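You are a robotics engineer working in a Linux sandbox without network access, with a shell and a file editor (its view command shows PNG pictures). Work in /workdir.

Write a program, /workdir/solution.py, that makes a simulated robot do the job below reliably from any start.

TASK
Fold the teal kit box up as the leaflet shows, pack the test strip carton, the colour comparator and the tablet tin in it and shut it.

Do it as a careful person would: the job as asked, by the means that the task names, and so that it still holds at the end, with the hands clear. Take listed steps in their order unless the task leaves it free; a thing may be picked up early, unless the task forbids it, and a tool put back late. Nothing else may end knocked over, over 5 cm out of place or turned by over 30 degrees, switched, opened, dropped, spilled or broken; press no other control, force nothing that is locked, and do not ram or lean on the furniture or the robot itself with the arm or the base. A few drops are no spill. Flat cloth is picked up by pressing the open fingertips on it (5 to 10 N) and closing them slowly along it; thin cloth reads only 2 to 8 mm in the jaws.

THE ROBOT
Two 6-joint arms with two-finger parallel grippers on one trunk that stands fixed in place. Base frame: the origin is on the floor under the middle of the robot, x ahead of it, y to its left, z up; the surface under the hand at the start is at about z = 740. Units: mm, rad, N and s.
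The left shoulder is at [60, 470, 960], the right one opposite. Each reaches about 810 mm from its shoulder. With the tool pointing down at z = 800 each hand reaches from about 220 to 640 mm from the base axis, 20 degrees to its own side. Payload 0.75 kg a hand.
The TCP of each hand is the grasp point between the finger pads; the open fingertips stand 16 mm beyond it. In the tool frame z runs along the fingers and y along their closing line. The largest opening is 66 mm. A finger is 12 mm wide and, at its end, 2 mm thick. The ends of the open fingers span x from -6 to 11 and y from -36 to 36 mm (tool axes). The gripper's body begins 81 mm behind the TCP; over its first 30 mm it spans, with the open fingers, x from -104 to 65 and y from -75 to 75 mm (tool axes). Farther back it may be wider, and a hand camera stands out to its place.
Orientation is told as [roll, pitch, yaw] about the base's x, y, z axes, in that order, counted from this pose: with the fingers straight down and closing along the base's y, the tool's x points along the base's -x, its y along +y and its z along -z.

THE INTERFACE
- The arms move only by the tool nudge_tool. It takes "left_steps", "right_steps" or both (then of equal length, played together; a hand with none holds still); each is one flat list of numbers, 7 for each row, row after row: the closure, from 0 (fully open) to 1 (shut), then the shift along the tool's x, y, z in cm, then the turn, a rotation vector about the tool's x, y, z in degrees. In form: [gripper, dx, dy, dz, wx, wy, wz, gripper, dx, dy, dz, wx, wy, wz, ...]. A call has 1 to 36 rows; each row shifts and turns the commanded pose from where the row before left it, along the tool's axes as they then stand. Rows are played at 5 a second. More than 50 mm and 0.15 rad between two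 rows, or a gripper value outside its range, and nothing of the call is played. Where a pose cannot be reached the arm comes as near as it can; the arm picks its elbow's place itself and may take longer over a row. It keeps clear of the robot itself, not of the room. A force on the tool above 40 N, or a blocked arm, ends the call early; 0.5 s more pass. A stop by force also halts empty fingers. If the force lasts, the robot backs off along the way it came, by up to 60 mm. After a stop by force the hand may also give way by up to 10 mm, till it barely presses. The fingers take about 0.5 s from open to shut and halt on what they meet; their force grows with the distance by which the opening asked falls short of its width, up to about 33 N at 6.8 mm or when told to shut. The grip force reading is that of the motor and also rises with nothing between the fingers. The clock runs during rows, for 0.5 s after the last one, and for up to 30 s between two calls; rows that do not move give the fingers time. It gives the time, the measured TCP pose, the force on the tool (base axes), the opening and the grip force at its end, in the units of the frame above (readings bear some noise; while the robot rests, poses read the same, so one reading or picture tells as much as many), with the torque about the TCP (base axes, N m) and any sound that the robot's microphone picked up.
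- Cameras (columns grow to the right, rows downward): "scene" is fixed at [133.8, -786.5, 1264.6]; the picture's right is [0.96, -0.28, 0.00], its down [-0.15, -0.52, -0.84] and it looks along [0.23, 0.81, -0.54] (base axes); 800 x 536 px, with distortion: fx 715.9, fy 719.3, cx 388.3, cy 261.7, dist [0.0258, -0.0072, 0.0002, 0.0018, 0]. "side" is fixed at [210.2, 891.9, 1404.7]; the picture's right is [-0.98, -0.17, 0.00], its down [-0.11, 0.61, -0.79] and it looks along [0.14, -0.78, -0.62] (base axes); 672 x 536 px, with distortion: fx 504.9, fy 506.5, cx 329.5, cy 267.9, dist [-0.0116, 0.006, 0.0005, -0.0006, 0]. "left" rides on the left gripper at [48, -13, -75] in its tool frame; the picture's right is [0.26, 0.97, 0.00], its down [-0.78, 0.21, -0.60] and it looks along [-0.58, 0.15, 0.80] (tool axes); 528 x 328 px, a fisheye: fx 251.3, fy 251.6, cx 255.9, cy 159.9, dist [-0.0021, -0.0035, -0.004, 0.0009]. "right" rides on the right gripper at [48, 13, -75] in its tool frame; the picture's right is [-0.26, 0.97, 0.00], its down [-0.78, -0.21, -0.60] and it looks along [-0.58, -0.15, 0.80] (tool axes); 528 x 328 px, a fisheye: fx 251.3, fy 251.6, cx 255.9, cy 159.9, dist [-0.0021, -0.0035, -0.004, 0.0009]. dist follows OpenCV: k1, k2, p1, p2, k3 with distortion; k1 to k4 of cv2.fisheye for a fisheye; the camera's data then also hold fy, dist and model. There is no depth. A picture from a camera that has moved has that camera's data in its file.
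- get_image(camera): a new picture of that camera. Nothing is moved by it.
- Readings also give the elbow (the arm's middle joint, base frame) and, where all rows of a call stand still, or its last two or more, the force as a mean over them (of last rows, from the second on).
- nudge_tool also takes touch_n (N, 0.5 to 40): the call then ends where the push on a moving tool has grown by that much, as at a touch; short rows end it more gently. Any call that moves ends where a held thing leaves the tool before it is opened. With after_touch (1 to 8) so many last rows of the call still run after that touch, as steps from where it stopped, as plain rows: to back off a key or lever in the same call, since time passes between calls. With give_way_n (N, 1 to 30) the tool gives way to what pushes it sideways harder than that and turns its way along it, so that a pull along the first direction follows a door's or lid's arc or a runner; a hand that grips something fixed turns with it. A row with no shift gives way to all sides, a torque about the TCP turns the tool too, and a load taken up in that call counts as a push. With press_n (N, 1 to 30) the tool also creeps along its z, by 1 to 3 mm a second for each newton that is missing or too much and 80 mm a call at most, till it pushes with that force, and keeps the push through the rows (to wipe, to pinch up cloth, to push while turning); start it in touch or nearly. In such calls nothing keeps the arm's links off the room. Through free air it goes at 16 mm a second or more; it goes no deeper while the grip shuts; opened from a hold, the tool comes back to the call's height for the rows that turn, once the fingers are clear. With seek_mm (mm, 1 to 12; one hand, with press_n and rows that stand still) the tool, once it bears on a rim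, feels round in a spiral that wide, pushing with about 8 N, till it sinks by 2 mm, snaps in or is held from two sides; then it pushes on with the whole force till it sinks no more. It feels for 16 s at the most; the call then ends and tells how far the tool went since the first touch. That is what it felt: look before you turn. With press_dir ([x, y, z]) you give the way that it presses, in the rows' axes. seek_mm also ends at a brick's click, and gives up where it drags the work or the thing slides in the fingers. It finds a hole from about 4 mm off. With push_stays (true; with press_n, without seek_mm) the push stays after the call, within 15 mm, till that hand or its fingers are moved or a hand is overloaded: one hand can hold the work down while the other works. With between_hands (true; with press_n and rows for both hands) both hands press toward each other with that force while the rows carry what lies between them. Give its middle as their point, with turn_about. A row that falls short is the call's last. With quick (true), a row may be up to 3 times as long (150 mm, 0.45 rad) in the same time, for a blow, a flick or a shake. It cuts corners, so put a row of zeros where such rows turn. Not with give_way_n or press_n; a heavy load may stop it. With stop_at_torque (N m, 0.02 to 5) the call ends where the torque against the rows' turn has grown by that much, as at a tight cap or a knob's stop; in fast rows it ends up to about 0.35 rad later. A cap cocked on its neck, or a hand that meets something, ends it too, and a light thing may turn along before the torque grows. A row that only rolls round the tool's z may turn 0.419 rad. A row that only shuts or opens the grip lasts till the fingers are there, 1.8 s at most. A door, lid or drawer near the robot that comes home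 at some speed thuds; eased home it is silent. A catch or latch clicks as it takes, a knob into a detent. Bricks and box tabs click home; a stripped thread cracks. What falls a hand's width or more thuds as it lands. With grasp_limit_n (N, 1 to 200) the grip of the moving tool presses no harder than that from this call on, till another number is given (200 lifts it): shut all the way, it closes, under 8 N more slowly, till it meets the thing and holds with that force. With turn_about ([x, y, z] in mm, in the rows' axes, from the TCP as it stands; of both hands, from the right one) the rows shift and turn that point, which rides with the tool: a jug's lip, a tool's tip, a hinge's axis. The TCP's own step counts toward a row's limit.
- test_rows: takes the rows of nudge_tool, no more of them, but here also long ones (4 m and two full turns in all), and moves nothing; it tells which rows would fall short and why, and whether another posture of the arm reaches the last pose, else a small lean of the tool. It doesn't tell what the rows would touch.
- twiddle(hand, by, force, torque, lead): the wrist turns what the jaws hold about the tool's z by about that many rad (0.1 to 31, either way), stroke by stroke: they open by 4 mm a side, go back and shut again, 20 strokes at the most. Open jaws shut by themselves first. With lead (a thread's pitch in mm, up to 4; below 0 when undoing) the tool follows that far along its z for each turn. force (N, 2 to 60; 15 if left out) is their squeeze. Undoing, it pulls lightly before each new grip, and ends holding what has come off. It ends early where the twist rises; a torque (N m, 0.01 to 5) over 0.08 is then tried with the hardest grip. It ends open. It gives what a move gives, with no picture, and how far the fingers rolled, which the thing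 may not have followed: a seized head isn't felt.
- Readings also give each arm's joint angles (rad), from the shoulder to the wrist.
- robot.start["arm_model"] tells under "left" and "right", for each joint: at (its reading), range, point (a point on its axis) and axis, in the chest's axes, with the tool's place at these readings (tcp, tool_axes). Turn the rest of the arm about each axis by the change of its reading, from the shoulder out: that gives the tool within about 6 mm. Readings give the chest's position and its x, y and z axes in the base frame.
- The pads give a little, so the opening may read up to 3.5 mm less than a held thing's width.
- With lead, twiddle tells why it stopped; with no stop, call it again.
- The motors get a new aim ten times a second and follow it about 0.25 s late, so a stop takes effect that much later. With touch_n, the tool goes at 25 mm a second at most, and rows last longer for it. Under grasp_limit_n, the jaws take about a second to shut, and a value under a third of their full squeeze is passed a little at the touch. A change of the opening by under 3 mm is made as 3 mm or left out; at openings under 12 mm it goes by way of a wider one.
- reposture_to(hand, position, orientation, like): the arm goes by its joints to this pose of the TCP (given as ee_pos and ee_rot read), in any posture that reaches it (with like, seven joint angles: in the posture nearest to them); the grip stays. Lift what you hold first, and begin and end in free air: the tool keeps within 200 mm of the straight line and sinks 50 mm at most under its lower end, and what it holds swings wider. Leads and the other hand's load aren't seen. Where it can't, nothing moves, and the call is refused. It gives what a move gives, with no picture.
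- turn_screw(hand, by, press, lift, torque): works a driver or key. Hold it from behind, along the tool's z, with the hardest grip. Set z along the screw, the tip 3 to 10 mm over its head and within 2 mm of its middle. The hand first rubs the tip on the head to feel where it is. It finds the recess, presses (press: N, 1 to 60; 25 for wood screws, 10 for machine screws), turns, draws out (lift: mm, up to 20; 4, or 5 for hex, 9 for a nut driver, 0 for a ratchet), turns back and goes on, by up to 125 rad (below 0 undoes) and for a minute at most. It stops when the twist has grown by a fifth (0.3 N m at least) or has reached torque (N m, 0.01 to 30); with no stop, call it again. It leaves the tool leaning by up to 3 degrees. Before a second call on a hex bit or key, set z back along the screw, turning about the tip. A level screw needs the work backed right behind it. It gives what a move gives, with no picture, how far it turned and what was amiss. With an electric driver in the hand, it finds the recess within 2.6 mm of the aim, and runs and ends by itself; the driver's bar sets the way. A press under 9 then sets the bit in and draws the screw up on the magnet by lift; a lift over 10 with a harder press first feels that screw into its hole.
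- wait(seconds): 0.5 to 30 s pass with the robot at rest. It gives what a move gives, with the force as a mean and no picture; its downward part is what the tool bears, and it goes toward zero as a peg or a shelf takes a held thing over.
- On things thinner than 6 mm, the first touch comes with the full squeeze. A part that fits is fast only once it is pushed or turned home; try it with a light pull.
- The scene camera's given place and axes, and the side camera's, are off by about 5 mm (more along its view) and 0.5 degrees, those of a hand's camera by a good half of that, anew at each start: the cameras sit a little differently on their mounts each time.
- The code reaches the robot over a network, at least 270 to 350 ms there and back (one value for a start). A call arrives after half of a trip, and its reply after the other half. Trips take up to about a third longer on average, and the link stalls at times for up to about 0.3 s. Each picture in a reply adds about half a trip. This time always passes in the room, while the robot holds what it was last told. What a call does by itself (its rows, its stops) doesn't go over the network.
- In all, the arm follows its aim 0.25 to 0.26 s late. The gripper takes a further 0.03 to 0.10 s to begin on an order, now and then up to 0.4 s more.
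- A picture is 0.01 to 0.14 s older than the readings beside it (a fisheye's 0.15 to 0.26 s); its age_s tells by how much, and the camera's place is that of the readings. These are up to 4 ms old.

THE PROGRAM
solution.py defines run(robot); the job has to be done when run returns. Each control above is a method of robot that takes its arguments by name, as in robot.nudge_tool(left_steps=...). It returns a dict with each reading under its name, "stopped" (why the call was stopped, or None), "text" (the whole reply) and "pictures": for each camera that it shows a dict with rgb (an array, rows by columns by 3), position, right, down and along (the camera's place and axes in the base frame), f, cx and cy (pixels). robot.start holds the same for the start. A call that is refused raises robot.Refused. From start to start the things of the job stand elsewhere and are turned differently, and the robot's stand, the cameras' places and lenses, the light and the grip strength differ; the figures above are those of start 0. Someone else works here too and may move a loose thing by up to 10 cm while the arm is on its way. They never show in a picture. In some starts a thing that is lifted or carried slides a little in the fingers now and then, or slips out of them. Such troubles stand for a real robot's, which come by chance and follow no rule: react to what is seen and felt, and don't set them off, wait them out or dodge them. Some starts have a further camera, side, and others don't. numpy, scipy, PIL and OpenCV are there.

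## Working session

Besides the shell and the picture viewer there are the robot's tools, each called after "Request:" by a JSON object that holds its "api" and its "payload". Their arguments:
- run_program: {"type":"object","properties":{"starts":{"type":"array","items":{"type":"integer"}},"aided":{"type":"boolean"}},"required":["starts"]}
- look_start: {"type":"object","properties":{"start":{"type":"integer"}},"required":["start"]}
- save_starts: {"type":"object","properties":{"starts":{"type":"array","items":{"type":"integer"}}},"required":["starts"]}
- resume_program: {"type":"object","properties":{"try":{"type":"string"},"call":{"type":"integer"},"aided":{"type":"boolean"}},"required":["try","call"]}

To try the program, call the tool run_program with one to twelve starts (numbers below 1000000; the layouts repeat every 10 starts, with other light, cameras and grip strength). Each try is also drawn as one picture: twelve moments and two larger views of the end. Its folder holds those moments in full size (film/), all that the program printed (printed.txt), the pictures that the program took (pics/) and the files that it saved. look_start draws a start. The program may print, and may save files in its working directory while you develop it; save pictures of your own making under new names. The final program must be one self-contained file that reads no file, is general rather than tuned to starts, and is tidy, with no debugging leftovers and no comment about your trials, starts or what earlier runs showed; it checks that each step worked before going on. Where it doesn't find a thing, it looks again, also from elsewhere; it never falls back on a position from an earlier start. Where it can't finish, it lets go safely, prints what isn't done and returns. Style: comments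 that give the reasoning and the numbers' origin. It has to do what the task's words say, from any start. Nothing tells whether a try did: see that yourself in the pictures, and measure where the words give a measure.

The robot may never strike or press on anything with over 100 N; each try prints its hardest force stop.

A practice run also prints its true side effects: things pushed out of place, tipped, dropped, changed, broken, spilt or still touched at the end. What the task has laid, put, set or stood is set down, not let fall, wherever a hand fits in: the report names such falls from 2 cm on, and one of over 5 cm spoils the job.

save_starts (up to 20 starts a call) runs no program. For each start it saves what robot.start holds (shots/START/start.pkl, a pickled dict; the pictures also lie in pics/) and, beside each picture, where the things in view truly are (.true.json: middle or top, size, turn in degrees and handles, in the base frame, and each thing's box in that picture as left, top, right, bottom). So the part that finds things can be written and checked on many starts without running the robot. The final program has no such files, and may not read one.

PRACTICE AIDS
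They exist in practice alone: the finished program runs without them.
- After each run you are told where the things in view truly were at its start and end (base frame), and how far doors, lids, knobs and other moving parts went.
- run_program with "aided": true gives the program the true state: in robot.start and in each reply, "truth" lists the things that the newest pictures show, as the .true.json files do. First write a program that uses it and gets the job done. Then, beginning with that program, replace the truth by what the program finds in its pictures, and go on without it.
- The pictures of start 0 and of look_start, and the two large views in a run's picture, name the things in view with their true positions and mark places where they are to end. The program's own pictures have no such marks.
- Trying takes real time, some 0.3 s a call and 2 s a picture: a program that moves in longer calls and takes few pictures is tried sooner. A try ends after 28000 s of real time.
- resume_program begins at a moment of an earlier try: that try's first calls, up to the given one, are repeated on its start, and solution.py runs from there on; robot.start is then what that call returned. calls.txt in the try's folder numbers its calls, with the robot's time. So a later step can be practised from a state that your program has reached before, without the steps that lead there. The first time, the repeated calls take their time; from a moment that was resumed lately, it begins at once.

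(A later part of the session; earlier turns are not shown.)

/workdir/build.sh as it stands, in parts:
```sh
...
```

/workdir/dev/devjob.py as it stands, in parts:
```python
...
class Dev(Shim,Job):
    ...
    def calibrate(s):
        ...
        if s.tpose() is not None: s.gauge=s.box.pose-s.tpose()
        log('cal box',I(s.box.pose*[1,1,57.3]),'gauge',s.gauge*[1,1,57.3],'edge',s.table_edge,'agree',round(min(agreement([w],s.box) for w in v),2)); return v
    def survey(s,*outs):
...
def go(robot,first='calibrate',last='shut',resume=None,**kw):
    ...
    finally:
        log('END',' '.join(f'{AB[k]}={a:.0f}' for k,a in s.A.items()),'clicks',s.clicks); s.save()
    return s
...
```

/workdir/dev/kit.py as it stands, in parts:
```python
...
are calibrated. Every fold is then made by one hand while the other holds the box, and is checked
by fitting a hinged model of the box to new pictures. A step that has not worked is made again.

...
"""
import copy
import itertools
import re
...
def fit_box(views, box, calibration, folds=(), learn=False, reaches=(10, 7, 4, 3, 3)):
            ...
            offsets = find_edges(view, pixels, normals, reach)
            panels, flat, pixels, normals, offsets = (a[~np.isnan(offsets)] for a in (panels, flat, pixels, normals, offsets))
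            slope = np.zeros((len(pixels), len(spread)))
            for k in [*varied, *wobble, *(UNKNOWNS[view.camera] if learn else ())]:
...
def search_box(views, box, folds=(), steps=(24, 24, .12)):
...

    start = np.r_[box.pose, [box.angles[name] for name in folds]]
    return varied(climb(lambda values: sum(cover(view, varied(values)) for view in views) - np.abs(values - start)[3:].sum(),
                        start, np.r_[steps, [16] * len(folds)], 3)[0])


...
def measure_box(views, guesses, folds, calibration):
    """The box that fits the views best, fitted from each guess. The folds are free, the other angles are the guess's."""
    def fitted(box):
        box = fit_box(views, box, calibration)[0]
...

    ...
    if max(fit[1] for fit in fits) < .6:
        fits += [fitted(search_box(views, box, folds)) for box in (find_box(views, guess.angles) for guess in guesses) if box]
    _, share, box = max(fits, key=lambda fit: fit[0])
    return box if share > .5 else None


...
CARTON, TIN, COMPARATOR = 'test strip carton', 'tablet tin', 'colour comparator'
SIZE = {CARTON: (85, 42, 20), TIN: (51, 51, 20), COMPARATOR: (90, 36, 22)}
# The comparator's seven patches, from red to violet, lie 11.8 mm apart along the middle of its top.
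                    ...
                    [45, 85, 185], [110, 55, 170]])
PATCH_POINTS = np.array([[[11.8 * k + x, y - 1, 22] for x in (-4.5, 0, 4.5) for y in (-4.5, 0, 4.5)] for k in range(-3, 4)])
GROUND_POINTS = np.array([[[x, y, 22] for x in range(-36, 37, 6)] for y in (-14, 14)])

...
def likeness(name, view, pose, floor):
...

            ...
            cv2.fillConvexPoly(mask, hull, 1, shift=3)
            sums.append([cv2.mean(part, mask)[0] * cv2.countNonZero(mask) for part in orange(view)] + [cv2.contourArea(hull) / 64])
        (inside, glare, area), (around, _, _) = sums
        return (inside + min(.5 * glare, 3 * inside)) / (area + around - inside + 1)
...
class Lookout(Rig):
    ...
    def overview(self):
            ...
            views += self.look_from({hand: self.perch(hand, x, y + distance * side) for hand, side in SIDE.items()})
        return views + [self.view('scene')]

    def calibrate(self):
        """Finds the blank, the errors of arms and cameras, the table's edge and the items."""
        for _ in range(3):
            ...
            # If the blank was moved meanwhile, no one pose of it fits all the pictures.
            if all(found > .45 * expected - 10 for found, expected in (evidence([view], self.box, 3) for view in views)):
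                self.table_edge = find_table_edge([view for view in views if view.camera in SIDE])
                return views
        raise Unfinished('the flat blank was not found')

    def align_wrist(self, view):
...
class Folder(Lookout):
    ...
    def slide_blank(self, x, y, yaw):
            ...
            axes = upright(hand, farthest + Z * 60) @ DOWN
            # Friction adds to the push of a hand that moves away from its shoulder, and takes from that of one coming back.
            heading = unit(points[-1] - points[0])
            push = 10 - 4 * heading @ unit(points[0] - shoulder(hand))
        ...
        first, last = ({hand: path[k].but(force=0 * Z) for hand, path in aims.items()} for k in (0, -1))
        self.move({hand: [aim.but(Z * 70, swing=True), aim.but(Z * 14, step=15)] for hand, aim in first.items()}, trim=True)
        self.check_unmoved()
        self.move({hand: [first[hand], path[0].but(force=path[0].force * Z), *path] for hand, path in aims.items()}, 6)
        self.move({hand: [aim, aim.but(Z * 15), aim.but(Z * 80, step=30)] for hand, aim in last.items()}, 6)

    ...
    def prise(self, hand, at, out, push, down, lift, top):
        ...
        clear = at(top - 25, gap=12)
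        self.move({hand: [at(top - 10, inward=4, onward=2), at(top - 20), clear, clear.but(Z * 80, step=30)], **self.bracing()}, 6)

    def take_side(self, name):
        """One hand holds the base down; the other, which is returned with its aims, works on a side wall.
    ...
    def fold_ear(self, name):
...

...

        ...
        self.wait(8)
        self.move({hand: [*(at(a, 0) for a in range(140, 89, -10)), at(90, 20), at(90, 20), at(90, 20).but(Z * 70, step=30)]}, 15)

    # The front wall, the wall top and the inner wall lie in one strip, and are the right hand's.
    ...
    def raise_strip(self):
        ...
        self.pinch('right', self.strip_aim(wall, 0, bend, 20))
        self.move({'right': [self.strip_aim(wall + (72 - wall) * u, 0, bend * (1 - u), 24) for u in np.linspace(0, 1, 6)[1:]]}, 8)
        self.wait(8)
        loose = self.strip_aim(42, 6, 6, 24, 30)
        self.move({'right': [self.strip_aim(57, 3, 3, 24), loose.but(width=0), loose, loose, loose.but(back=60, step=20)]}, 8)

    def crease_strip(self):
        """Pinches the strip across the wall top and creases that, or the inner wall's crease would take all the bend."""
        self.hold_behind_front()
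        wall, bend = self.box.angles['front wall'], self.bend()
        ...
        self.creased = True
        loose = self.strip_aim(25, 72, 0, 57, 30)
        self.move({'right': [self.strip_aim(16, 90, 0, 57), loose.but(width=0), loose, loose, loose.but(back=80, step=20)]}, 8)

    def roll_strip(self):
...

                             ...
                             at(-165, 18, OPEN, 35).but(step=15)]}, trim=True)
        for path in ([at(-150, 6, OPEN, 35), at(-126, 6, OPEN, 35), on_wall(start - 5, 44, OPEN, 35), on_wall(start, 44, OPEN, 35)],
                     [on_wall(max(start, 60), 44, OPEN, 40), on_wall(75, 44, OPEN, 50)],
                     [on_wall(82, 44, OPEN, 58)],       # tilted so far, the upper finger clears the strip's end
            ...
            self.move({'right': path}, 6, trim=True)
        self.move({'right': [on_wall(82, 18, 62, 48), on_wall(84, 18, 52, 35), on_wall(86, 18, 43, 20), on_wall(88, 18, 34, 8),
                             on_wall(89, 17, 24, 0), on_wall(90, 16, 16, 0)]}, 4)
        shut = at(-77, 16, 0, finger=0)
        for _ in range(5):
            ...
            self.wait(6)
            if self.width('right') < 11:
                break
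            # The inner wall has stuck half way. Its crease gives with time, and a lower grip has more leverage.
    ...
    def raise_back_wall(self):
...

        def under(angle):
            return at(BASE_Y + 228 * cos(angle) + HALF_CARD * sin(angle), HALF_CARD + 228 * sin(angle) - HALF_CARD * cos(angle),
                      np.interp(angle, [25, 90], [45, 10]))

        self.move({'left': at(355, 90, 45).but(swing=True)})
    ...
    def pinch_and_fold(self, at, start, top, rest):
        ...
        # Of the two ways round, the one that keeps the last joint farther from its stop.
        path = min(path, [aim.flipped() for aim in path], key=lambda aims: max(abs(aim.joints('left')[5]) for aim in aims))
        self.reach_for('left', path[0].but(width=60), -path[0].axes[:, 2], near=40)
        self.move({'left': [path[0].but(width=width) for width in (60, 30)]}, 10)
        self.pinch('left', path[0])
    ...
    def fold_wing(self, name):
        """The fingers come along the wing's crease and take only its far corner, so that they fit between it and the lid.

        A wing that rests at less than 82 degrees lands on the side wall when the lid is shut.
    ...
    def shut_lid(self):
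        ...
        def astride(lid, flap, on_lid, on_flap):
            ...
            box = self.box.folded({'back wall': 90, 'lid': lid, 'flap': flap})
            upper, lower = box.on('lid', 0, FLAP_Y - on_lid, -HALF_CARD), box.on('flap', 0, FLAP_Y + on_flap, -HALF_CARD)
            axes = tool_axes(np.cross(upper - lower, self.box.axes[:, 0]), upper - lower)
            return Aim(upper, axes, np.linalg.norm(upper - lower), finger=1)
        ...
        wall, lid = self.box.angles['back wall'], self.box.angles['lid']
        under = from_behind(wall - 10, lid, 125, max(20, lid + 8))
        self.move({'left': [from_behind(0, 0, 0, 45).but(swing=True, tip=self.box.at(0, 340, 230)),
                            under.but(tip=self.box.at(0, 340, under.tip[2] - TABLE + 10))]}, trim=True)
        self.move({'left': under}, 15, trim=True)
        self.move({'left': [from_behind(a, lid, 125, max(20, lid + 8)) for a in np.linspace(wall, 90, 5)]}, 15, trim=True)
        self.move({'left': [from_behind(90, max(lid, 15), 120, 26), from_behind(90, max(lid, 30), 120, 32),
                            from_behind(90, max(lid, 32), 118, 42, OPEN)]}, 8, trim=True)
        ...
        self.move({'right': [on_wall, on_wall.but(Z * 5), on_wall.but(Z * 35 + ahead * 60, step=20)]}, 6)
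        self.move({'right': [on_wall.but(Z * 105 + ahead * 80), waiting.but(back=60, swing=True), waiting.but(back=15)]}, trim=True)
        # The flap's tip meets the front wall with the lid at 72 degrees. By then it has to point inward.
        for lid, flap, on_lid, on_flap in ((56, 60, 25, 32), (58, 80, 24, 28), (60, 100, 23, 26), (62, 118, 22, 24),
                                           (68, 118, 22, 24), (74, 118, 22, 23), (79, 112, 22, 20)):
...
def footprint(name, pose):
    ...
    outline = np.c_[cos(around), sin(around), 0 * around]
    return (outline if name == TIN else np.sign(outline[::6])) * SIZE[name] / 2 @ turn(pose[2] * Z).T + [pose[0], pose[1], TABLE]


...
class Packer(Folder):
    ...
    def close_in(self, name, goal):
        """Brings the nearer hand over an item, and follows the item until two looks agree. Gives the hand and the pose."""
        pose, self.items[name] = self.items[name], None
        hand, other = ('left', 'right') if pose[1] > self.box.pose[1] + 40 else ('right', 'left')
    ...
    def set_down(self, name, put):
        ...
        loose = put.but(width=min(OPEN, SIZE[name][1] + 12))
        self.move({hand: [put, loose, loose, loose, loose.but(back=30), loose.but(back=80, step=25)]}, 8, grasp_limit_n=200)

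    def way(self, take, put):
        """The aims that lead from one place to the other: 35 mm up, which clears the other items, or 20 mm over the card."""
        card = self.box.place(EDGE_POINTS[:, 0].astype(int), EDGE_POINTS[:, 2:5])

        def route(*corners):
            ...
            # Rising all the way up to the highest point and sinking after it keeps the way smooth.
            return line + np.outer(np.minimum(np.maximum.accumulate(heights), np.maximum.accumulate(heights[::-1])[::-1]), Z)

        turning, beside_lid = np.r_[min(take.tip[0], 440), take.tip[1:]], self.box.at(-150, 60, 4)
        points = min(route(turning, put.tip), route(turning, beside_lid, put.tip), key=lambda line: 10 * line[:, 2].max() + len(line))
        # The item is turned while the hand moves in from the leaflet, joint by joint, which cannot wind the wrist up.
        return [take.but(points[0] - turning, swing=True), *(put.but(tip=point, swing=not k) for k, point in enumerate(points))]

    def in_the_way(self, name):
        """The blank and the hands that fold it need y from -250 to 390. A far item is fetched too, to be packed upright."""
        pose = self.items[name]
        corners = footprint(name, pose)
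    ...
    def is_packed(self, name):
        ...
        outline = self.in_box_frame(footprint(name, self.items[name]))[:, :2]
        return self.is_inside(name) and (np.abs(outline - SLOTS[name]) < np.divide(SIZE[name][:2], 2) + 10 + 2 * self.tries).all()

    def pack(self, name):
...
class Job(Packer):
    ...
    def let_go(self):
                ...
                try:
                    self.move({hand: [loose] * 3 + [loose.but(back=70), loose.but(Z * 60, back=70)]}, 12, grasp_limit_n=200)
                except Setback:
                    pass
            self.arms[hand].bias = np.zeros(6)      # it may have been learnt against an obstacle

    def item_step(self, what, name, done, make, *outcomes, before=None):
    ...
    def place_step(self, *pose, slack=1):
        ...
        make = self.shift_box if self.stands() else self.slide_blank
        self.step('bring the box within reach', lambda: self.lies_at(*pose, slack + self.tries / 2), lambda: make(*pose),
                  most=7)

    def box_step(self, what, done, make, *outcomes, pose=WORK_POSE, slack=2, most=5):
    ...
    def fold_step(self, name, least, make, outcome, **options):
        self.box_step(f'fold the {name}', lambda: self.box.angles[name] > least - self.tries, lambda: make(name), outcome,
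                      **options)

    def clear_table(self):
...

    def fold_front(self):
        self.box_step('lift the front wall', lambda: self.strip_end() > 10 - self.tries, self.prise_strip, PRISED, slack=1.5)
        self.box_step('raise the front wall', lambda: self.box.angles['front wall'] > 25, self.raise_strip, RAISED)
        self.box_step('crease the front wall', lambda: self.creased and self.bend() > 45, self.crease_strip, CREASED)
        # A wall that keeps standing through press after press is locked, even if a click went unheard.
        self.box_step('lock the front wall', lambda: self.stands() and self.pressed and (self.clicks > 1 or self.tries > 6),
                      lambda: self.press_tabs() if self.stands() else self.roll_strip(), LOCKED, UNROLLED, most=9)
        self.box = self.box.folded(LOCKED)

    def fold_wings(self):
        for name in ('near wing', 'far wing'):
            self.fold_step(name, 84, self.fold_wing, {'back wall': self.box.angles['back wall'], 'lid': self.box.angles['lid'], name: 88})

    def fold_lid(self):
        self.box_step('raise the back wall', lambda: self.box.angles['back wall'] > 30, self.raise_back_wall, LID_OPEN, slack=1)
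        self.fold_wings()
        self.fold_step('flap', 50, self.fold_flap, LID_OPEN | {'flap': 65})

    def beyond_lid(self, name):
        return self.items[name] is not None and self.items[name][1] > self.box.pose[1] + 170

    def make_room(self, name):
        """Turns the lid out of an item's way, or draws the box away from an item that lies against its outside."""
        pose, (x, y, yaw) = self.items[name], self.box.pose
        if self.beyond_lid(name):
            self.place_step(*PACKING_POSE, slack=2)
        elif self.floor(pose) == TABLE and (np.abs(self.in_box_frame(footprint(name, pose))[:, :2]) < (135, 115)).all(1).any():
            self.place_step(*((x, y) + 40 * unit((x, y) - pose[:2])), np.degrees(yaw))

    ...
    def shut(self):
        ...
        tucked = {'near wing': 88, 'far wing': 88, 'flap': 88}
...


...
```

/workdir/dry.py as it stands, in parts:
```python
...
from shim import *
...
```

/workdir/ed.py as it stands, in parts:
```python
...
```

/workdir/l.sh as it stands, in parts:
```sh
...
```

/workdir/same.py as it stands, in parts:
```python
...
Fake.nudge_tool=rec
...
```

```bash
cd /workdir; python3 - <<'E'
from ed import *
sub(2,'''            panels, flat, pixels, normals, offsets = (a[~np.isnan(offsets)] for a in (panels, flat, pixels, normals, offsets))
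''','''            found = ~np.isnan(offsets)
            panels, flat, pixels, normals, offsets = (a[found] for a in (panels, flat, pixels, normals, offsets))
''')
sub(3,'''    start = np.r_[box.pose, [box.angles[name] for name in folds]]
    return varied(climb(lambda values: sum(cover(view, varied(values)) for view in views) - np.abs(values - start)[3:].sum(),
                        start, np.r_[steps, [16] * len(folds)], 3)[0])
''','''    def score(values):
        return sum(cover(view, varied(values)) for view in views) - np.abs(values - start)[3:].sum()

    start = np.r_[box.pose, [box.angles[name] for name in folds]]
    return varied(climb(score, start, np.r_[steps, [16] * len(folds)], 3)[0])
''')
sub(3,'''    """The box that fits the views best, fitted from each guess. The folds are free, the other angles are the guess's."""
''','''    """The box that fits the views best, or None. The named folds are free, the other angles are a guess's.

    Blur and shadows leave about 0.8 of a well placed box's edge points to be found; a misplaced one has under 0.5.
    """
''')
sub(3,'''        fits += [fitted(search_box(views, box, folds)) for box in (find_box(views, guess.angles) for guess in guesses) if box]
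''','''        elsewhere = (find_box(views, guess.angles) for guess in guesses)
        fits += [fitted(search_box(views, box, folds)) for box in elsewhere if box]
''')
sub(3,'''PATCH_POINTS = np.array([[[11.8 * k + x, y - 1, 22] for x in (-4.5, 0, 4.5) for y in (-4.5, 0, 4.5)] for k in range(-3, 4)])
''','''PATCH_POINTS = np.array([[[11.8 * k + x, y - 1, 22] for x, y in itertools.product((-4.5, 0, 4.5), repeat=2)]
                         for k in range(-3, 4)])
''')
sub(3,'''SIZE = {CARTON''','''# Length, width and height; each item is gripped across its width.
SIZE = {CARTON''')
sub(3,'''            sums.append([cv2.mean(part, mask)[0] * cv2.countNonZero(mask) for part in orange(view)] + [cv2.contourArea(hull) / 64])
''','''            counts = [cv2.mean(part, mask)[0] * cv2.countNonZero(mask) for part in orange(view)]
            sums.append([*counts, cv2.contourArea(hull) / 64])      # the hull is in eighths of a pixel
''')
sub(4,'''            if all(found > .45 * expected - 10 for found, expected in (evidence([view], self.box, 3) for view in views)):
''','''            counts = (evidence([view], self.box, 3) for view in views)
            if all(found > .45 * expected - 10 for found, expected in counts):
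''')
sub(4,'''"""Finds the blank, the errors of arms and cameras, the table's edge and the items."""''','''"""Finds the blank, the errors of the arms and the cameras, and the table's edge."""''')
sub(4,'''                return views
        raise Unfinished('the flat''','''                return
        raise Unfinished('the flat''')
sub('dev/devjob.py',""",'agree',round(min(agreement([w],s.box) for w in v),2)); return v""",")")
sub(5,'''            # Friction adds to the push of a hand that moves away from its shoulder, and takes from that of one coming back.
''','''            # The joints' friction adds to the push of a hand that moves away from its shoulder, and takes
            # from that of one coming back.
''')
sub(5,'''        self.move({hand: [aim.but(Z * 70, swing=True), aim.but(Z * 14, step=15)] for hand, aim in first.items()}, trim=True)
''','''        self.move({hand: [aim.but(Z * 70, swing=True), aim.but(Z * 14, step=15)] for hand, aim in first.items()},
                  trim=True)
''')
sub(5,'''        self.move({hand: [at(top - 10, inward=4, onward=2), at(top - 20), clear, clear.but(Z * 80, step=30)], **self.bracing()}, 6)
''','''        self.move({hand: [at(top - 10, inward=4, onward=2), at(top - 20), clear, clear.but(Z * 80, step=30)],
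                   **self.bracing()}, 6)
''')
sub(5,'''        self.move({hand: [*(at(a, 0) for a in range(140, 89, -10)), at(90, 20), at(90, 20), at(90, 20).but(Z * 70, step=30)]}, 15)
''','''        loose = at(90, 20)
        self.move({hand: [*(at(a, 0) for a in range(140, 89, -10)), loose, loose, loose.but(Z * 70, step=30)]}, 15)
''')
sub(5,'''        self.move({'right': [self.strip_aim(wall + (72 - wall) * u, 0, bend * (1 - u), 24) for u in np.linspace(0, 1, 6)[1:]]}, 8)
''','''        self.move({'right': [self.strip_aim(wall + (72 - wall) * u, 0, bend * (1 - u), 24)
                             for u in np.linspace(0, 1, 6)[1:]]}, 8)
''')
sub(5,'''        loose = self.strip_aim(42, 6, 6, 24, 30)
        self.move({'right': [self.strip_aim(57, 3, 3, 24), loose.but(width=0), loose, loose, loose.but(back=60, step=20)]}, 8)
''','''        easing, loose = self.strip_aim(57, 3, 3, 24), self.strip_aim(42, 6, 6, 24, 30)
        self.move({'right': [easing, loose.but(width=0), loose, loose, loose.but(back=60, step=20)]}, 8)
''')
sub(5,'''        """Pinches the strip across the wall top and creases that, or the inner wall's crease would take all the bend."""
''','''        """Creases the wall top under a pinch across it, or the inner wall's crease would take all the bend."""
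''')
sub(5,'''        loose = self.strip_aim(25, 72, 0, 57, 30)
        self.move({'right': [self.strip_aim(16, 90, 0, 57), loose.but(width=0), loose, loose, loose.but(back=80, step=20)]}, 8)
''','''        easing, loose = self.strip_aim(16, 90, 0, 57), self.strip_aim(25, 72, 0, 57, 30)
        self.move({'right': [easing, loose.but(width=0), loose, loose, loose.but(back=80, step=20)]}, 8)
''')
sub(5,'''        for path in ([at(-150, 6, OPEN, 35), at(-126, 6, OPEN, 35), on_wall(start - 5, 44, OPEN, 35), on_wall(start, 44, OPEN, 35)],
''','''        for path in ([at(-150, 6, OPEN, 35), at(-126, 6, OPEN, 35),     # under the strip, which leans outward
                      on_wall(start - 5, 44, OPEN, 35), on_wall(start, 44, OPEN, 35)],
''')
sub(5,'''        self.move({'right': [on_wall(82, 18, 62, 48), on_wall(84, 18, 52, 35), on_wall(86, 18, 43, 20), on_wall(88, 18, 34, 8),
                             on_wall(89, 17, 24, 0), on_wall(90, 16, 16, 0)]}, 4)
''','''        self.move({'right': [on_wall(82, 18, 62, 48), on_wall(84, 18, 52, 35), on_wall(86, 18, 43, 20),
                             on_wall(88, 18, 34, 8), on_wall(89, 17, 24, 0), on_wall(90, 16, 16, 0)]}, 4)
''')
sub(5,'''            if self.width('right') < 11:
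''','''            if self.width('right') < 11:    # the two walls and the ears between them are 10 mm thick
''')
sub(5,'''        def under(angle):
            return at(BASE_Y + 228 * cos(angle) + HALF_CARD * sin(angle), HALF_CARD + 228 * sin(angle) - HALF_CARD * cos(angle),
                      np.interp(angle, [25, 90], [45, 10]))
''','''        def under(angle):       # under the middle of the flap, 228 mm from the back wall's hinge
            return at(BASE_Y + 228 * cos(angle) + HALF_CARD * sin(angle),
                      HALF_CARD + 228 * sin(angle) - HALF_CARD * cos(angle), np.interp(angle, [25, 90], [45, 10]))
''')
sub(5,'''        path = min(path, [aim.flipped() for aim in path], key=lambda aims: max(abs(aim.joints('left')[5]) for aim in aims))
''','''        path = min(path, [aim.flipped() for aim in path],
                   key=lambda aims: max(abs(aim.joints('left')[5]) for aim in aims))
''')
sub(5,'''        """The fingers come along the wing's crease and take only its far corner, so that they fit between it and the lid.
''','''        """The fingers come along the wing's crease and take only its far corner, to fit between it and the lid.
''')
sub(5,'''            upper, lower = box.on('lid', 0, FLAP_Y - on_lid, -HALF_CARD), box.on('flap', 0, FLAP_Y + on_flap, -HALF_CARD)
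''','''            upper = box.on('lid', 0, FLAP_Y - on_lid, -HALF_CARD)
            lower = box.on('flap', 0, FLAP_Y + on_flap, -HALF_CARD)
''')
sub(5,'''        self.move({'left': [from_behind(a, lid, 125, max(20, lid + 8)) for a in np.linspace(wall, 90, 5)]}, 15, trim=True)
''','''        self.move({'left': [from_behind(a, lid, 125, pitch) for a in np.linspace(wall, 90, 5)]}, 15, trim=True)
''')
sub(5,'''        under = from_behind(wall - 10, lid, 125, max(20, lid + 8))
''','''        pitch = max(20, lid + 8)
        under = from_behind(wall - 10, lid, 125, pitch)
''')
sub(5,'''        self.move({'right': [on_wall.but(Z * 105 + ahead * 80), waiting.but(back=60, swing=True), waiting.but(back=15)]}, trim=True)
''','''        self.move({'right': [on_wall.but(Z * 105 + ahead * 80), waiting.but(back=60, swing=True),
                             waiting.but(back=15)]}, trim=True)
''')
sub(6,'''    return (outline if name == TIN else np.sign(outline[::6])) * SIZE[name] / 2 @ turn(pose[2] * Z).T + [pose[0], pose[1], TABLE]
''','''    if name != TIN:
        outline = np.sign(outline[::6])     # the four corners
    return outline * SIZE[name] / 2 @ turn(pose[2] * Z).T + [pose[0], pose[1], TABLE]
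''')
sub(6,'''        """Brings the nearer hand over an item, and follows the item until two looks agree. Gives the hand and the pose."""
''','''        """Brings the nearer hand over an item and follows it until two looks agree. Gives the hand and the pose."""
''')
sub(6,'''        self.move({hand: [put, loose, loose, loose, loose.but(back=30), loose.but(back=80, step=25)]}, 8, grasp_limit_n=200)
''','''        self.move({hand: [put, *[loose] * 3, loose.but(back=30), loose.but(back=80, step=25)]}, 8, grasp_limit_n=200)
''')
sub(6,'''        """The aims that lead from one place to the other: 35 mm up, which clears the other items, or 20 mm over the card."""
''','''        """The aims of the lowest way between two places: 35 mm up, over the other items, or 20 mm over the card."""
''')
sub(6,'''            return line + np.outer(np.minimum(np.maximum.accumulate(heights), np.maximum.accumulate(heights[::-1])[::-1]), Z)
''','''            rising, sinking = np.maximum.accumulate(heights), np.maximum.accumulate(heights[::-1])[::-1]
            return line + np.outer(np.minimum(rising, sinking), Z)
''')
sub(6,'''        points = min(route(turning, put.tip), route(turning, beside_lid, put.tip), key=lambda line: 10 * line[:, 2].max() + len(line))
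''','''        points = min(route(turning, put.tip), route(turning, beside_lid, put.tip),
                     key=lambda line: 10 * line[:, 2].max() + len(line))
''')
sub(6,'''        return [take.but(points[0] - turning, swing=True), *(put.but(tip=point, swing=not k) for k, point in enumerate(points))]
''','''        return [take.but(points[0] - turning, swing=True),
                *(put.but(tip=point, swing=not k) for k, point in enumerate(points))]
''')
sub(6,'''        """The blank and the hands that fold it need y from -250 to 390. A far item is fetched too, to be packed upright."""
''','''        """The blank and the hands that fold it need y from -250 to 390. A far item is fetched, to be held upright."""
''')
sub(6,'''        return self.is_inside(name) and (np.abs(outline - SLOTS[name]) < np.divide(SIZE[name][:2], 2) + 10 + 2 * self.tries).all()
''','''        room = np.divide(SIZE[name][:2], 2) + 10 + 2 * self.tries
        return self.is_inside(name) and (np.abs(outline - SLOTS[name]) < room).all()
''')
sub(7,'''                try:
                    self.move({hand: [loose] * 3 + [loose.but(back=70), loose.but(Z * 60, back=70)]}, 12, grasp_limit_n=200)
                except Setback:
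                    pass
''','''                with contextlib.suppress(Setback):      # after a stop the robot backs off by itself
                    self.move({hand: [loose] * 3 + [loose.but(back=70), loose.but(Z * 60, back=70)]}, 12,
                              grasp_limit_n=200)
''')
sub(1,"import copy\n","import contextlib\nimport copy\n")
sub(7,'''        self.step('bring the box within reach', lambda: self.lies_at(*pose, slack + self.tries / 2), lambda: make(*pose),
                  most=7)
''','''        self.step('bring the box within reach', lambda: self.lies_at(*pose, slack + self.tries / 2),
                  lambda: make(*pose), most=7)
''')
sub(7,'''        self.box_step(f'fold the {name}', lambda: self.box.angles[name] > least - self.tries, lambda: make(name), outcome,
                      **options)
''','''        """Pictures give an angle within a few degrees, so each further try is allowed one degree less."""
        self.box_step(f'fold the {name}', lambda: self.box.angles[name] > least - self.tries, lambda: make(name),
                      outcome, **options)
''')
between(7,"    def fold_front(self):","    def beyond_lid(",'''    def fold_front(self):
        def locked():       # a wall that stands through press after press is locked, even if a click went unheard
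            return self.stands() and self.pressed and (self.clicks > 1 or self.tries > 6)

        self.box_step('lift the front wall', lambda: self.strip_end() > 10 - self.tries, self.prise_strip, PRISED,
                      slack=1.5)
        self.box_step('raise the front wall', lambda: self.box.angles['front wall'] > 25, self.raise_strip, RAISED)
        self.box_step('crease the front wall', lambda: self.creased and self.bend() > 45, self.crease_strip, CREASED)
        self.box_step('lock the front wall', locked, lambda: self.press_tabs() if self.stands() else self.roll_strip(),
                      LOCKED, UNROLLED, most=9)
        self.box = self.box.folded(LOCKED)

    def fold_lid(self):
        self.box_step('raise the back wall', lambda: self.box.angles['back wall'] > 30, self.raise_back_wall, LID_OPEN,
                      slack=1)
        for name in ('near wing', 'far wing'):
            self.fold_step(name, 84, self.fold_wing, {panel: self.box.angles[panel] for panel in LID_OPEN} | {name: 88})
        self.fold_step('flap', 50, self.fold_flap, LID_OPEN | {'flap': 65})

''')
sub(7,'''        elif self.floor(pose) == TABLE and (np.abs(self.in_box_frame(footprint(name, pose))[:, :2]) < (135, 115)).all(1).any():
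''','''        # A finger needs 33 mm between the item and a wall.
        elif self.floor(pose) == TABLE and (np.abs(outline) < (BASE_X + 33, BASE_Y + 33)).all(1).any():
''')
sub(7,'''        pose, (x, y, yaw) = self.items[name], self.box.pose
''','''        pose, (x, y, yaw) = self.items[name], self.box.pose
        outline = self.in_box_frame(footprint(name, pose))[:, :2]
''')
sub(7,'''        self.step('shut the lid', lambda: lowered() > 175 and self.box.angles['flap'] > 45,
                  lambda: self.shut_lid() if lowered() < 160 else self.press_lid(),
                  *({'back wall': wall, 'lid': lid} | tucked for wall, lid in ((90, 90), (42, 20), (54, 54))), before=prepare)
''','''        # The lid is shut, or has sprung back from part of the way, or from all of it.
        outcomes = [{'back wall': wall, 'lid': lid} | tucked for wall, lid in ((90, 90), (42, 20), (54, 54))]
        self.step('shut the lid', lambda: lowered() > 175 and self.box.angles['flap'] > 45,
                  lambda: self.shut_lid() if lowered() < 160 else self.press_lid(), *outcomes, before=prepare)
''')
E
sh build.sh; awk 'length>120{print FILENAME":"FNR": "$0}' src/p*.py | cut -c1-200; python3 same.py; python3 -m pyflakes dev/kit.py 2>&1 | head
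```

```text
[array([ 412. , -469. ,   -1.1]), array([ 365.5, -338.5,    0. ]), array([606. , 285. ,   1.9])]
[369.3  -5.9  -0.1] 91.46114364228221
7cc2ffa6e75c1343fe8f05f8cc14862d
python3.13: No module named pyflakes
```

```bash
cd /workdir; grep MARK runs/069_start38/log.txt; N=$(grep 'MARK pack_items' runs/069_start38/log.txt | cut -d' ' -f1); cat > solution.py <<E
import sys; sys.path.insert(0,'/workdir/dev')
from devjob import *
class Ab(Dev):
    cuts=[9,13,16]; k=0
    def shut_lid(s): s.k=0; log(s.n,'SHUT try'); super().shut_lid()
    def move(s,paths,*a,**k):
        super().move(paths,*a,**k)
        if sys._getframe(1).f_code.co_name=='shut_lid':
            s.k+=1
            if s.cuts and s.k==s.cuts[0]:
                s.cuts=s.cuts[1:]; s.view('scene'); log(s.n,'CUT',s.changes()); raise Setback('cut')
def run(robot):
    s=Ab.__new__(Ab); s.robot=robot; s.setup(('069_start38',$N)); s.verbose=0; s.tries=0
    try: s.shut()
    except (Setback,Unfinished) as e: log(e)
    finally: log('END',' '.join(f'{AB[k]}={a:.0f}' for k,a in s.A.items())); s.save()
E
```

```text
29 MARK calibrate t=67
72 MARK clear_table t=138
168 MARK fold_sides t=447
253 MARK fold_ears t=721
356 MARK fold_front t=1020
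435 MARK fold_lid t=1257
537 MARK pack_items t=1483
584 MARK shut t=1595
```

Request:
{"api": "resume_program", "payload": {"try": "069_start38", "call": 537, "aided": true}}

```text
start 38: the program ran to its end; ended at 1818 s after 124 calls; force stops 0; side effects: none; picture: runs/070_start38/film.png
truly, at the start (base frame, mm): teal kit box middle [429.0, -91.0, 741.0], turned -1.0 degrees; test strip carton middle [409.0, -470.0, 750.0], turned -64.0 degrees; teal kit box inside top [429.0, -89.0, 743.0], turned -1.0 degrees; colour comparator middle [606.0, 281.0, 751.0], turned 107.0 degrees; tablet tin middle [365.0, -339.0, 750.0], turned 180.0 degrees; teal kit box inner wall middle [426.0, -258.0, 741.0], turned to -0.0 degrees (shut 90.0, open 0.0); teal kit box wall top middle [426.0, -229.0, 741.0], turned to -0.0 degrees (shut 90.0, open 0.0); teal kit box left back ear middle [304.0, 20.0, 741.0], turned to 0.0 degrees (shut 90.0, open 0.0); teal kit box front wall middle [427.0, -199.0, 741.0], turned to -0.0 degrees (shut 90.0, open 0.0); teal kit box left side middle [301.0, -88.0, 741.0], turned to 0.0 degrees (shut 90.0, open 0.0); teal kit box left lid wing middle [317.0, 126.0, 741.0], turned to 0.0 degrees (shut 90.0, open 0.0); teal kit box left front ear middle [299.0, -195.0, 741.0], turned to -0.0 degrees (shut 90.0, open 0.0); teal kit box back wall middle [432.0, 18.0, 741.0], turned to -0.0 degrees (shut 90.0, open 0.0); teal kit box right front ear middle [555.0, -201.0, 741.0], turned to -0.0 degrees (shut 90.0, open 0.0); teal kit box lid middle [434.0, 121.0, 741.0], turned to 0.0 degrees (shut 90.0, open 0.0); teal kit box lid flap middle [436.0, 219.0, 741.0], turned to 0.0 degrees (shut 90.0, open 0.0)
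truly, at the end (base frame, mm): teal kit box middle [355.0, -3.0, 741.0], turned -5.0 degrees; test strip carton middle [387.0, -31.0, 753.0], turned -5.0 degrees; teal kit box inside top [355.0, -1.0, 743.0], turned -5.0 degrees; colour comparator middle [396.0, 27.0, 754.0], turned 175.0 degrees; tablet tin middle [301.0, 2.0, 753.0], turned -176.0 degrees; teal kit box lid flap middle [366.0, 120.0, 941.0], turned to 67.4 degrees (shut 90.0, open 0.0); teal kit box lid middle [367.0, 128.0, 854.0], turned to 37.6 degrees (shut 90.0, open 0.0); teal kit box left lid wing middle [268.0, 117.0, 860.0], turned to 87.1 degrees (shut 90.0, open 0.0); teal kit box right lid wing middle [463.0, 99.0, 860.0], turned to 85.8 degrees (shut 90.0, open 0.0); teal kit box wall top middle [348.0, -81.0, 795.0], turned to 90.1 degrees (shut 90.0, open 0.0); teal kit box front wall middle [347.0, -84.0, 768.0], turned to 89.5 degrees (shut 90.0, open 0.0); teal kit box inner wall middle [348.0, -77.0, 768.0], turned to 89.1 degrees (shut 90.0, open 0.0); teal kit box back wall middle [364.0, 98.0, 760.0], turned to 44.0 degrees (shut 90.0, open 0.0); teal kit box left back ear middle [291.0, 83.0, 768.0], turned to 87.3 degrees (shut 90.0, open 0.0); teal kit box left front ear middle [276.0, -74.0, 768.0], turned to 89.6 degrees (shut 90.0, open 0.0); teal kit box right back ear middle [434.0, 69.0, 768.0], turned to 88.6 degrees (shut 90.0, open 0.0)
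truly, parts that move: teal kit box inner wall turns from 90 (shut) to 0 (open) degrees: -0 at the start, -0.1 to 109.5 on the way, 89.1 at the end; teal kit box wall top turns from 90 (shut) to 0 (open) degrees: -0 at the start, -0 to 108.8 on the way, 90.1 at the end; teal kit box left back ear turns from 90 (shut) to 0 (open) degrees: 0 at the start, -3.6 to 145.1 on the way, 87.3 at the end; teal kit box front wall turns from 90 (shut) to 0 (open) degrees: -0 at the start, -0 to 90.4 on the way, 89.5 at the end; teal kit box left side turns from 90 (shut) to 0 (open) degrees: 0 at the start, 0 to 136.4 on the way, 90.6 at the end; teal kit box left lid wing turns from 90 (shut) to 0 (open) degrees: 0 at the start, 0 to 146.8 on the way, 87.1 at the end; teal kit box left front ear turns from 90 (shut) to 0 (open) degrees: -0 at the start, -3.6 to 149.2 on the way, 89.6 at the end; teal kit box back wall turns from 90 (shut) to 0 (open) degrees: -0 at the start, -0.9 to 90.5 on the way, 44 at the end
```

```bash
cd /workdir; ./l.sh 1 200
```

```text
== 070_start38
551 survey 365,1,-6 err 0,0,0 
551 SHUT try
565 CUT 
565 LET GO Setback(cut)
574 survey 365,0,-5 err -1,0,1 BW=49/48 LID=29/31 LW=88/87 RW=86/86 FL=62/61
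574 SHUT try
592 CUT 
592 LET GO Setback(cut)
601 survey 369,-2,-4 err -2,0,1 BW=50/49 LID=37/38 LW=88/87 RW=86/86 FL=67/67
601 SHUT try
611 MISS left 24 shut_lid 1299
611 LET GO Setback(something is in the way of the left hand)
621 survey 365,-3,-5 err -1,0,0 BW=44/44 LID=37/38 LW=88/87 RW=86/86 FL=68/67
621 SHUT try
631 MISS left 29 shut_lid 1299
631 LET GO Setback(something is in the way of the left hand)
641 survey 360,-1,-5 err 0,0,0 BW=46/45 LID=37/38 LW=88/87 RW=85/86 FL=68/67
641 SHUT try
651 MISS left 25 shut_lid 1299
651 LET GO Setback(something is in the way of the left hand)
661 survey 356,-1,-5 err -1,0,0 BW=45/44 LID=37/38 LW=89/87 RW=86/86 FL=68/67
could not shut the lid
END IW=89 WT=90 LBE=87 FW=90 LS=91 LW=87 LFE=90 BW=44 RFE=90 LID=38 FL=67 RW=86 RS=90 RBE=89
cpu hard {}
cpu 32 calls 661
```

```bash
cd /workdir; sed -n 1290,1305p dev/kit.py | cut -c1-150; cat > solution.py <<E
import sys; sys.path.insert(0,'/workdir/dev')
from devjob import *
class Ab(Dev):
    def move(s,paths,*a,**k):
        try: super().move(paths,*a,**k)
        finally:
            if sys._getframe(1).f_code.co_name=='shut_lid': s.view('scene'); s.view('side') if 'side' in s.robot.start['pictures'] and 0 else 0; log(s.n,sys._getframe(1).f_lineno,s.changes(),'miss',I(s.box.axes.T@(s.arms['left'].reached(s.reading)-s.here('left').tip)))
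def run(robot):
    s=Ab.__new__(Ab); s.robot=robot; s.setup(('069_start38',537)); s.verbose=0; s.tries=0
    for a in s.arms.values(): a.restart(robot.start)
    R=open('/workdir/runs/070_start38/log.txt').read()
    s.box=Box([369,-2,np.radians(-4)],s.box.angles|{'back wall':50,'lid':37,'flap':67})
    try: s.survey({'back wall':50,'lid':37}); s.shut_lid(); s.release()
    except (Setback,Unfinished) as e: log(e)
    finally: log('END',' '.join(f'{AB[k]}={a:.0f}' for k,a in s.A.items())); s.save()
E
```

```text
        pitch = max(20, lid + 8)
        under = from_behind(wall - 10, lid, 125, pitch)
        self.move({'left': [from_behind(0, 0, 0, 45).but(swing=True, tip=self.box.at(0, 340, 230)),
                            under.but(tip=self.box.at(0, 340, under.tip[2] - TABLE + 10))]}, trim=True)
        self.move({'left': under}, 15, trim=True)
        self.move({'left': [from_behind(a, lid, 125, pitch) for a in np.linspace(wall, 90, 5)]}, 15, trim=True)
        self.move({'left': [from_behind(90, max(lid, 15), 120, 26), from_behind(90, max(lid, 30), 120, 32),
                            from_behind(90, max(lid, 32), 118, 42, OPEN)]}, 8, trim=True)
        # The upper finger slides down the lid, until the lower one can back up the back wall.
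        self.move({'left': [from_behind(90, 42, 85, 52, OPEN), from_behind(90, 52, 47, 60, OPEN)]}, 8, trim=True)
        stop = from_behind(90, 54, 46, 35, OPEN)
        self.move({'left': stop}, 8, trim=True)

        self.holding = {'left': stop}
        waiting = astride(54, 55, 25, 32)
        self.move({'right': [on_wall, on_wall.but(Z * 5), on_wall.but(Z * 35 + ahead * 60, step=20)]}, 6)
```

```bash
cd /workdir; python3 - <<'E'
from ed import *
between(5,"    def shut_lid(self):","        def astride(",'''    def lid_aim(self, wall, lid, radius, pitch, width=0):
        """The upper fingertip is on the outside of the lid, so far from its hinge; the fingers slope by pitch."""
        point = self.box.folded({'back wall': wall, 'lid': lid}).on('lid', 0, LID_Y + radius, -HALF_CARD)
        axes = self.box.tool([0, -cos(pitch), -sin(pitch)], [0, sin(pitch), -cos(pitch)])
        return Aim(point, axes, width, finger=-1)

    def swing_lid(self):
        """The left hand brings the lid over to 54 degrees, and the back wall upright. Gives the aim that holds both."""
        wall, lid, at = self.box.angles['back wall'], self.box.angles['lid'], self.lid_aim
        stop, behind = at(90, 54, 46, 35, OPEN), self.box.axes[:, 1]
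        if wall + lid > 70:     # so steep a lid leaves the hand room to come straight from behind
            self.move({'left': [stop.but(behind * 170 + Z * 120, swing=True), stop.but(behind * 125)]}, trim=True)
        else:
            pitch = max(20, lid + 8)
            under = at(wall - 10, lid, 125, pitch)
            self.move({'left': [at(0, 0, 0, 45).but(swing=True, tip=self.box.at(0, 340, 230)),
                                under.but(tip=self.box.at(0, 340, under.tip[2] - TABLE + 10))]}, trim=True)
            self.move({'left': under}, 15, trim=True)
            self.move({'left': [at(a, lid, 125, pitch) for a in np.linspace(wall, 90, 5)]}, 15, trim=True)
            self.move({'left': [at(90, max(lid, 15), 120, 26), at(90, max(lid, 30), 120, 32),
                                at(90, max(lid, 32), 118, 42, OPEN)]}, 8, trim=True)
            # The upper finger slides down the lid, until the lower one can back up the back wall.
            self.move({'left': [at(90, 42, 85, 52, OPEN), at(90, 52, 47, 60, OPEN)]}, 8, trim=True)
        self.move({'left': stop}, 8, trim=True)
        return stop

    def shut_lid(self):
        """The left hand swings the lid over from behind; the right tucks the flap in and presses the lid home."""
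''')
between(5,"\n        wall, lid = self.box.angles['back wall'], self.box.angles['lid']\n        pitch","        self.holding = {'left': stop}","        stop = self.swing_lid()\n")
E
sh build.sh; sed -n '/def shut_lid/,/def press_lid/p' dev/kit.py | head -40; python3 same.py | tail -1;  cat > solution.py <<E
import sys; sys.path.insert(0,'/workdir/dev')
from devjob import *
class Ab(Dev):
    cuts=[11,13]; k=0
    def shut_lid(s): s.k=0; log(s.n,'SHUT try'); super().shut_lid()
    def move(s,paths,*a,**k):
        try: super().move(paths,*a,**k)
        finally:
            if sys._getframe(1).f_code.co_name=='swing_lid': s.view('scene'); log(s.n,sys._getframe(1).f_lineno,s.changes())
        if sys._getframe(1).f_code.co_name=='shut_lid':
            s.k+=1
            if s.cuts and s.k+3==s.cuts[0]:
                s.cuts=s.cuts[1:]; s.view('scene'); log(s.n,'CUT',s.changes()); raise Setback('cut')
def run(robot):
    s=Ab.__new__(Ab); s.robot=robot; s.setup(('069_start38',537)); s.verbose=0; s.tries=0
    try: s.shut()
    except (Setback,Unfinished) as e: log(e)
    finally: log('END',' '.join(f'{AB[k]}={a:.0f}' for k,a in s.A.items())); s.save()
E
```

```text
    def shut_lid(self):
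        """The left hand swings the lid over from behind; the right tucks the flap in and presses the lid home."""
        def astride(lid, flap, on_lid, on_flap):
            """One fingertip on the lid and one on the flap, so far from the crease between them."""
            box = self.box.folded({'back wall': 90, 'lid': lid, 'flap': flap})
            upper = box.on('lid', 0, FLAP_Y - on_lid, -HALF_CARD)
            lower = box.on('flap', 0, FLAP_Y + on_flap, -HALF_CARD)
            axes = tool_axes(np.cross(upper - lower, self.box.axes[:, 0]), upper - lower)
            return Aim(upper, axes, np.linalg.norm(upper - lower), finger=1)

        ahead = -self.box.axes[:, 1]
        on_wall = Aim(self.box.at(0, -76, 60), self.box.tool([0, 1, -1.1], X), 50)
        self.reach_for('right', on_wall, far=50, near=12)
        self.holding['right'] = on_wall.but(force=-14 * Z)
        self.move({'right': [on_wall, self.holding['right']]}, 4)
        stop = self.swing_lid()
        self.holding = {'left': stop}
        waiting = astride(54, 55, 25, 32)
        self.move({'right': [on_wall, on_wall.but(Z * 5), on_wall.but(Z * 35 + ahead * 60, step=20)]}, 6)
        self.move({'right': [on_wall.but(Z * 105 + ahead * 80), waiting.but(back=60, swing=True),
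                             waiting.but(back=15)]}, trim=True)
        # The flap's tip meets the front wall with the lid at 72 degrees. By then it has to point inward.
        for lid, flap, on_lid, on_flap in ((56, 60, 25, 32), (58, 80, 24, 28), (60, 100, 23, 26), (62, 118, 22, 24),
                                           (68, 118, 22, 24), (74, 118, 22, 23), (79, 112, 22, 20)):
            push = ahead * np.interp(flap, [60, 118], [0, 4])
            self.move({'right': astride(lid, flap, on_lid, on_flap), 'left': stop.but(force=push)}, 6, trim=True)
        self.press_lid()
        self.move({'left': [stop.but(back=80), stop.but(Z * 80, back=80)]})

    def press_lid(self):
7cc2ffa6e75c1343fe8f05f8cc14862d
```

Request:
{"api": "resume_program", "payload": {"try": "069_start38", "call": 537, "aided": true}}

```text
start 38: the program ran to its end; ended at 1691 s after 88 calls; force stops 0; side effects: none; picture: runs/071_start38/film.png
truly, at the start (base frame, mm): teal kit box middle [429.0, -91.0, 741.0], turned -1.0 degrees; test strip carton middle [409.0, -470.0, 750.0], turned -64.0 degrees; teal kit box inside top [429.0, -89.0, 743.0], turned -1.0 degrees; colour comparator middle [606.0, 281.0, 751.0], turned 107.0 degrees; tablet tin middle [365.0, -339.0, 750.0], turned 180.0 degrees; teal kit box inner wall middle [426.0, -258.0, 741.0], turned to -0.0 degrees (shut 90.0, open 0.0); teal kit box wall top middle [426.0, -229.0, 741.0], turned to -0.0 degrees (shut 90.0, open 0.0); teal kit box left back ear middle [304.0, 20.0, 741.0], turned to 0.0 degrees (shut 90.0, open 0.0); teal kit box front wall middle [427.0, -199.0, 741.0], turned to -0.0 degrees (shut 90.0, open 0.0); teal kit box left side middle [301.0, -88.0, 741.0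], turned to 0.0 degrees (shut 90.0, open 0.0); teal kit box left lid wing middle [317.0, 126.0, 741.0], turned to 0.0 degrees (shut 90.0, open 0.0); teal kit box left front ear middle [299.0, -195.0, 741.0], turned to -0.0 degrees (shut 90.0, open 0.0); teal kit box back wall middle [432.0, 18.0, 741.0], turned to -0.0 degrees (shut 90.0, open 0.0); teal kit box right front ear middle [555.0, -201.0, 741.0], turned to -0.0 degrees (shut 90.0, open 0.0); teal kit box lid middle [434.0, 121.0, 741.0], turned to 0.0 degrees (shut 90.0, open 0.0); teal kit box lid flap middle [436.0, 219.0, 741.0], turned to 0.0 degrees (shut 90.0, open 0.0)
truly, at the end (base frame, mm): teal kit box middle [369.0, 1.0, 741.0], turned -5.0 degrees; test strip carton middle [400.0, -28.0, 753.0], turned -5.0 degrees; teal kit box inside top [369.0, 2.0, 743.0], turned -5.0 degrees; colour comparator middle [409.0, 30.0, 754.0], turned 175.0 degrees; tablet tin middle [313.0, 6.0, 753.0], turned -176.0 degrees; teal kit box wall top middle [362.0, -78.0, 795.0], turned to 90.0 degrees (shut 90.0, open 0.0); teal kit box back wall middle [376.0, 83.0, 768.0], turned to 87.6 degrees (shut 90.0, open 0.0); teal kit box lid flap middle [363.0, -69.0, 773.0], turned to 87.6 degrees (shut 90.0, open 0.0); teal kit box front wall middle [362.0, -81.0, 768.0], turned to 89.5 degrees (shut 90.0, open 0.0); teal kit box left back ear middle [304.0, 85.0, 768.0], turned to 89.4 degrees (shut 90.0, open 0.0); teal kit box lid middle [370.0, 8.0, 795.0], turned to 92.1 degrees (shut 90.0, open 0.0); teal kit box right back ear middle [448.0, 72.0, 768.0], turned to 89.4 degrees (shut 90.0, open 0.0); teal kit box left lid wing middle [272.0, 13.0, 775.0], turned to 87.9 degrees (shut 90.0, open 0.0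); teal kit box right lid wing middle [467.0, -4.0, 775.0], turned to 87.9 degrees (shut 90.0, open 0.0); teal kit box left side middle [268.0, 9.0, 768.0], turned to 89.3 degrees (shut 90.0, open 0.0); teal kit box right side middle [471.0, -8.0, 768.0], turned to 89.3 degrees (shut 90.0, open 0.0)
truly, parts that move: teal kit box inner wall turns from 90 (shut) to 0 (open) degrees: -0 at the start, -0 to 90.5 on the way, 90 at the end; teal kit box wall top turns from 90 (shut) to 0 (open) degrees: -0 at the start, -0 to 90.1 on the way, 90 at the end; teal kit box left back ear turns from 90 (shut) to 0 (open) degrees: 0 at the start, 0 to 90 on the way, 89.4 at the end; teal kit box front wall turns from 90 (shut) to 0 (open) degrees: -0 at the start, -0 to 90.3 on the way, 89.5 at the end; teal kit box left side turns from 90 (shut) to 0 (open) degrees: 0 at the start, 0 to 89.3 on the way, 89.3 at the end; teal kit box left lid wing turns from 90 (shut) to 0 (open) degrees: 0 at the start, 0 to 87.9 on the way, 87.9 at the end; teal kit box left front ear turns from 90 (shut) to 0 (open) degrees: -0 at the start, -0 to 89.6 on the way, 89.6 at the end; teal kit box back wall turns from 90 (shut) to 0 (open) degrees: -0 at the start, -0 to 90.5 on the way, 87.6 at the end
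```

```bash
cd /workdir; ./l.sh 1 200
```

```text
== 071_start38
551 survey 365,1,-6 err 0,0,0 
551 SHUT try
558 1283 
560 1285 
562 1286 
564 1287 
566 1290 
568 1291 
576 CUT 
576 LET GO Setback(cut)
585 survey 370,2,-5 err -2,0,0 BW=51/50 LID=41/42 LW=88/87 RW=86/86 FL=67/66
585 SHUT try
592 1279 
594 1291 
604 CUT 
604 LET GO Setback(cut)
613 survey 369,2,-5 err -2,0,0 BW=100/86 LID=63/79 LW=111/88 RW=92/88 FL=62/93
625 survey 371,2,-5 err 0,-1,0 BW=86/88 LID=90/92 LW=107/88 RW=86/88 FL=63/88
 RETRIED shut the lid 3
END IW=90 WT=90 LBE=89 FW=90 LS=89 LW=88 LFE=90 BW=88 RFE=90 LID=92 FL=88 RW=88 RS=89 RBE=89
cpu hard {}
cpu 17 calls 625
```

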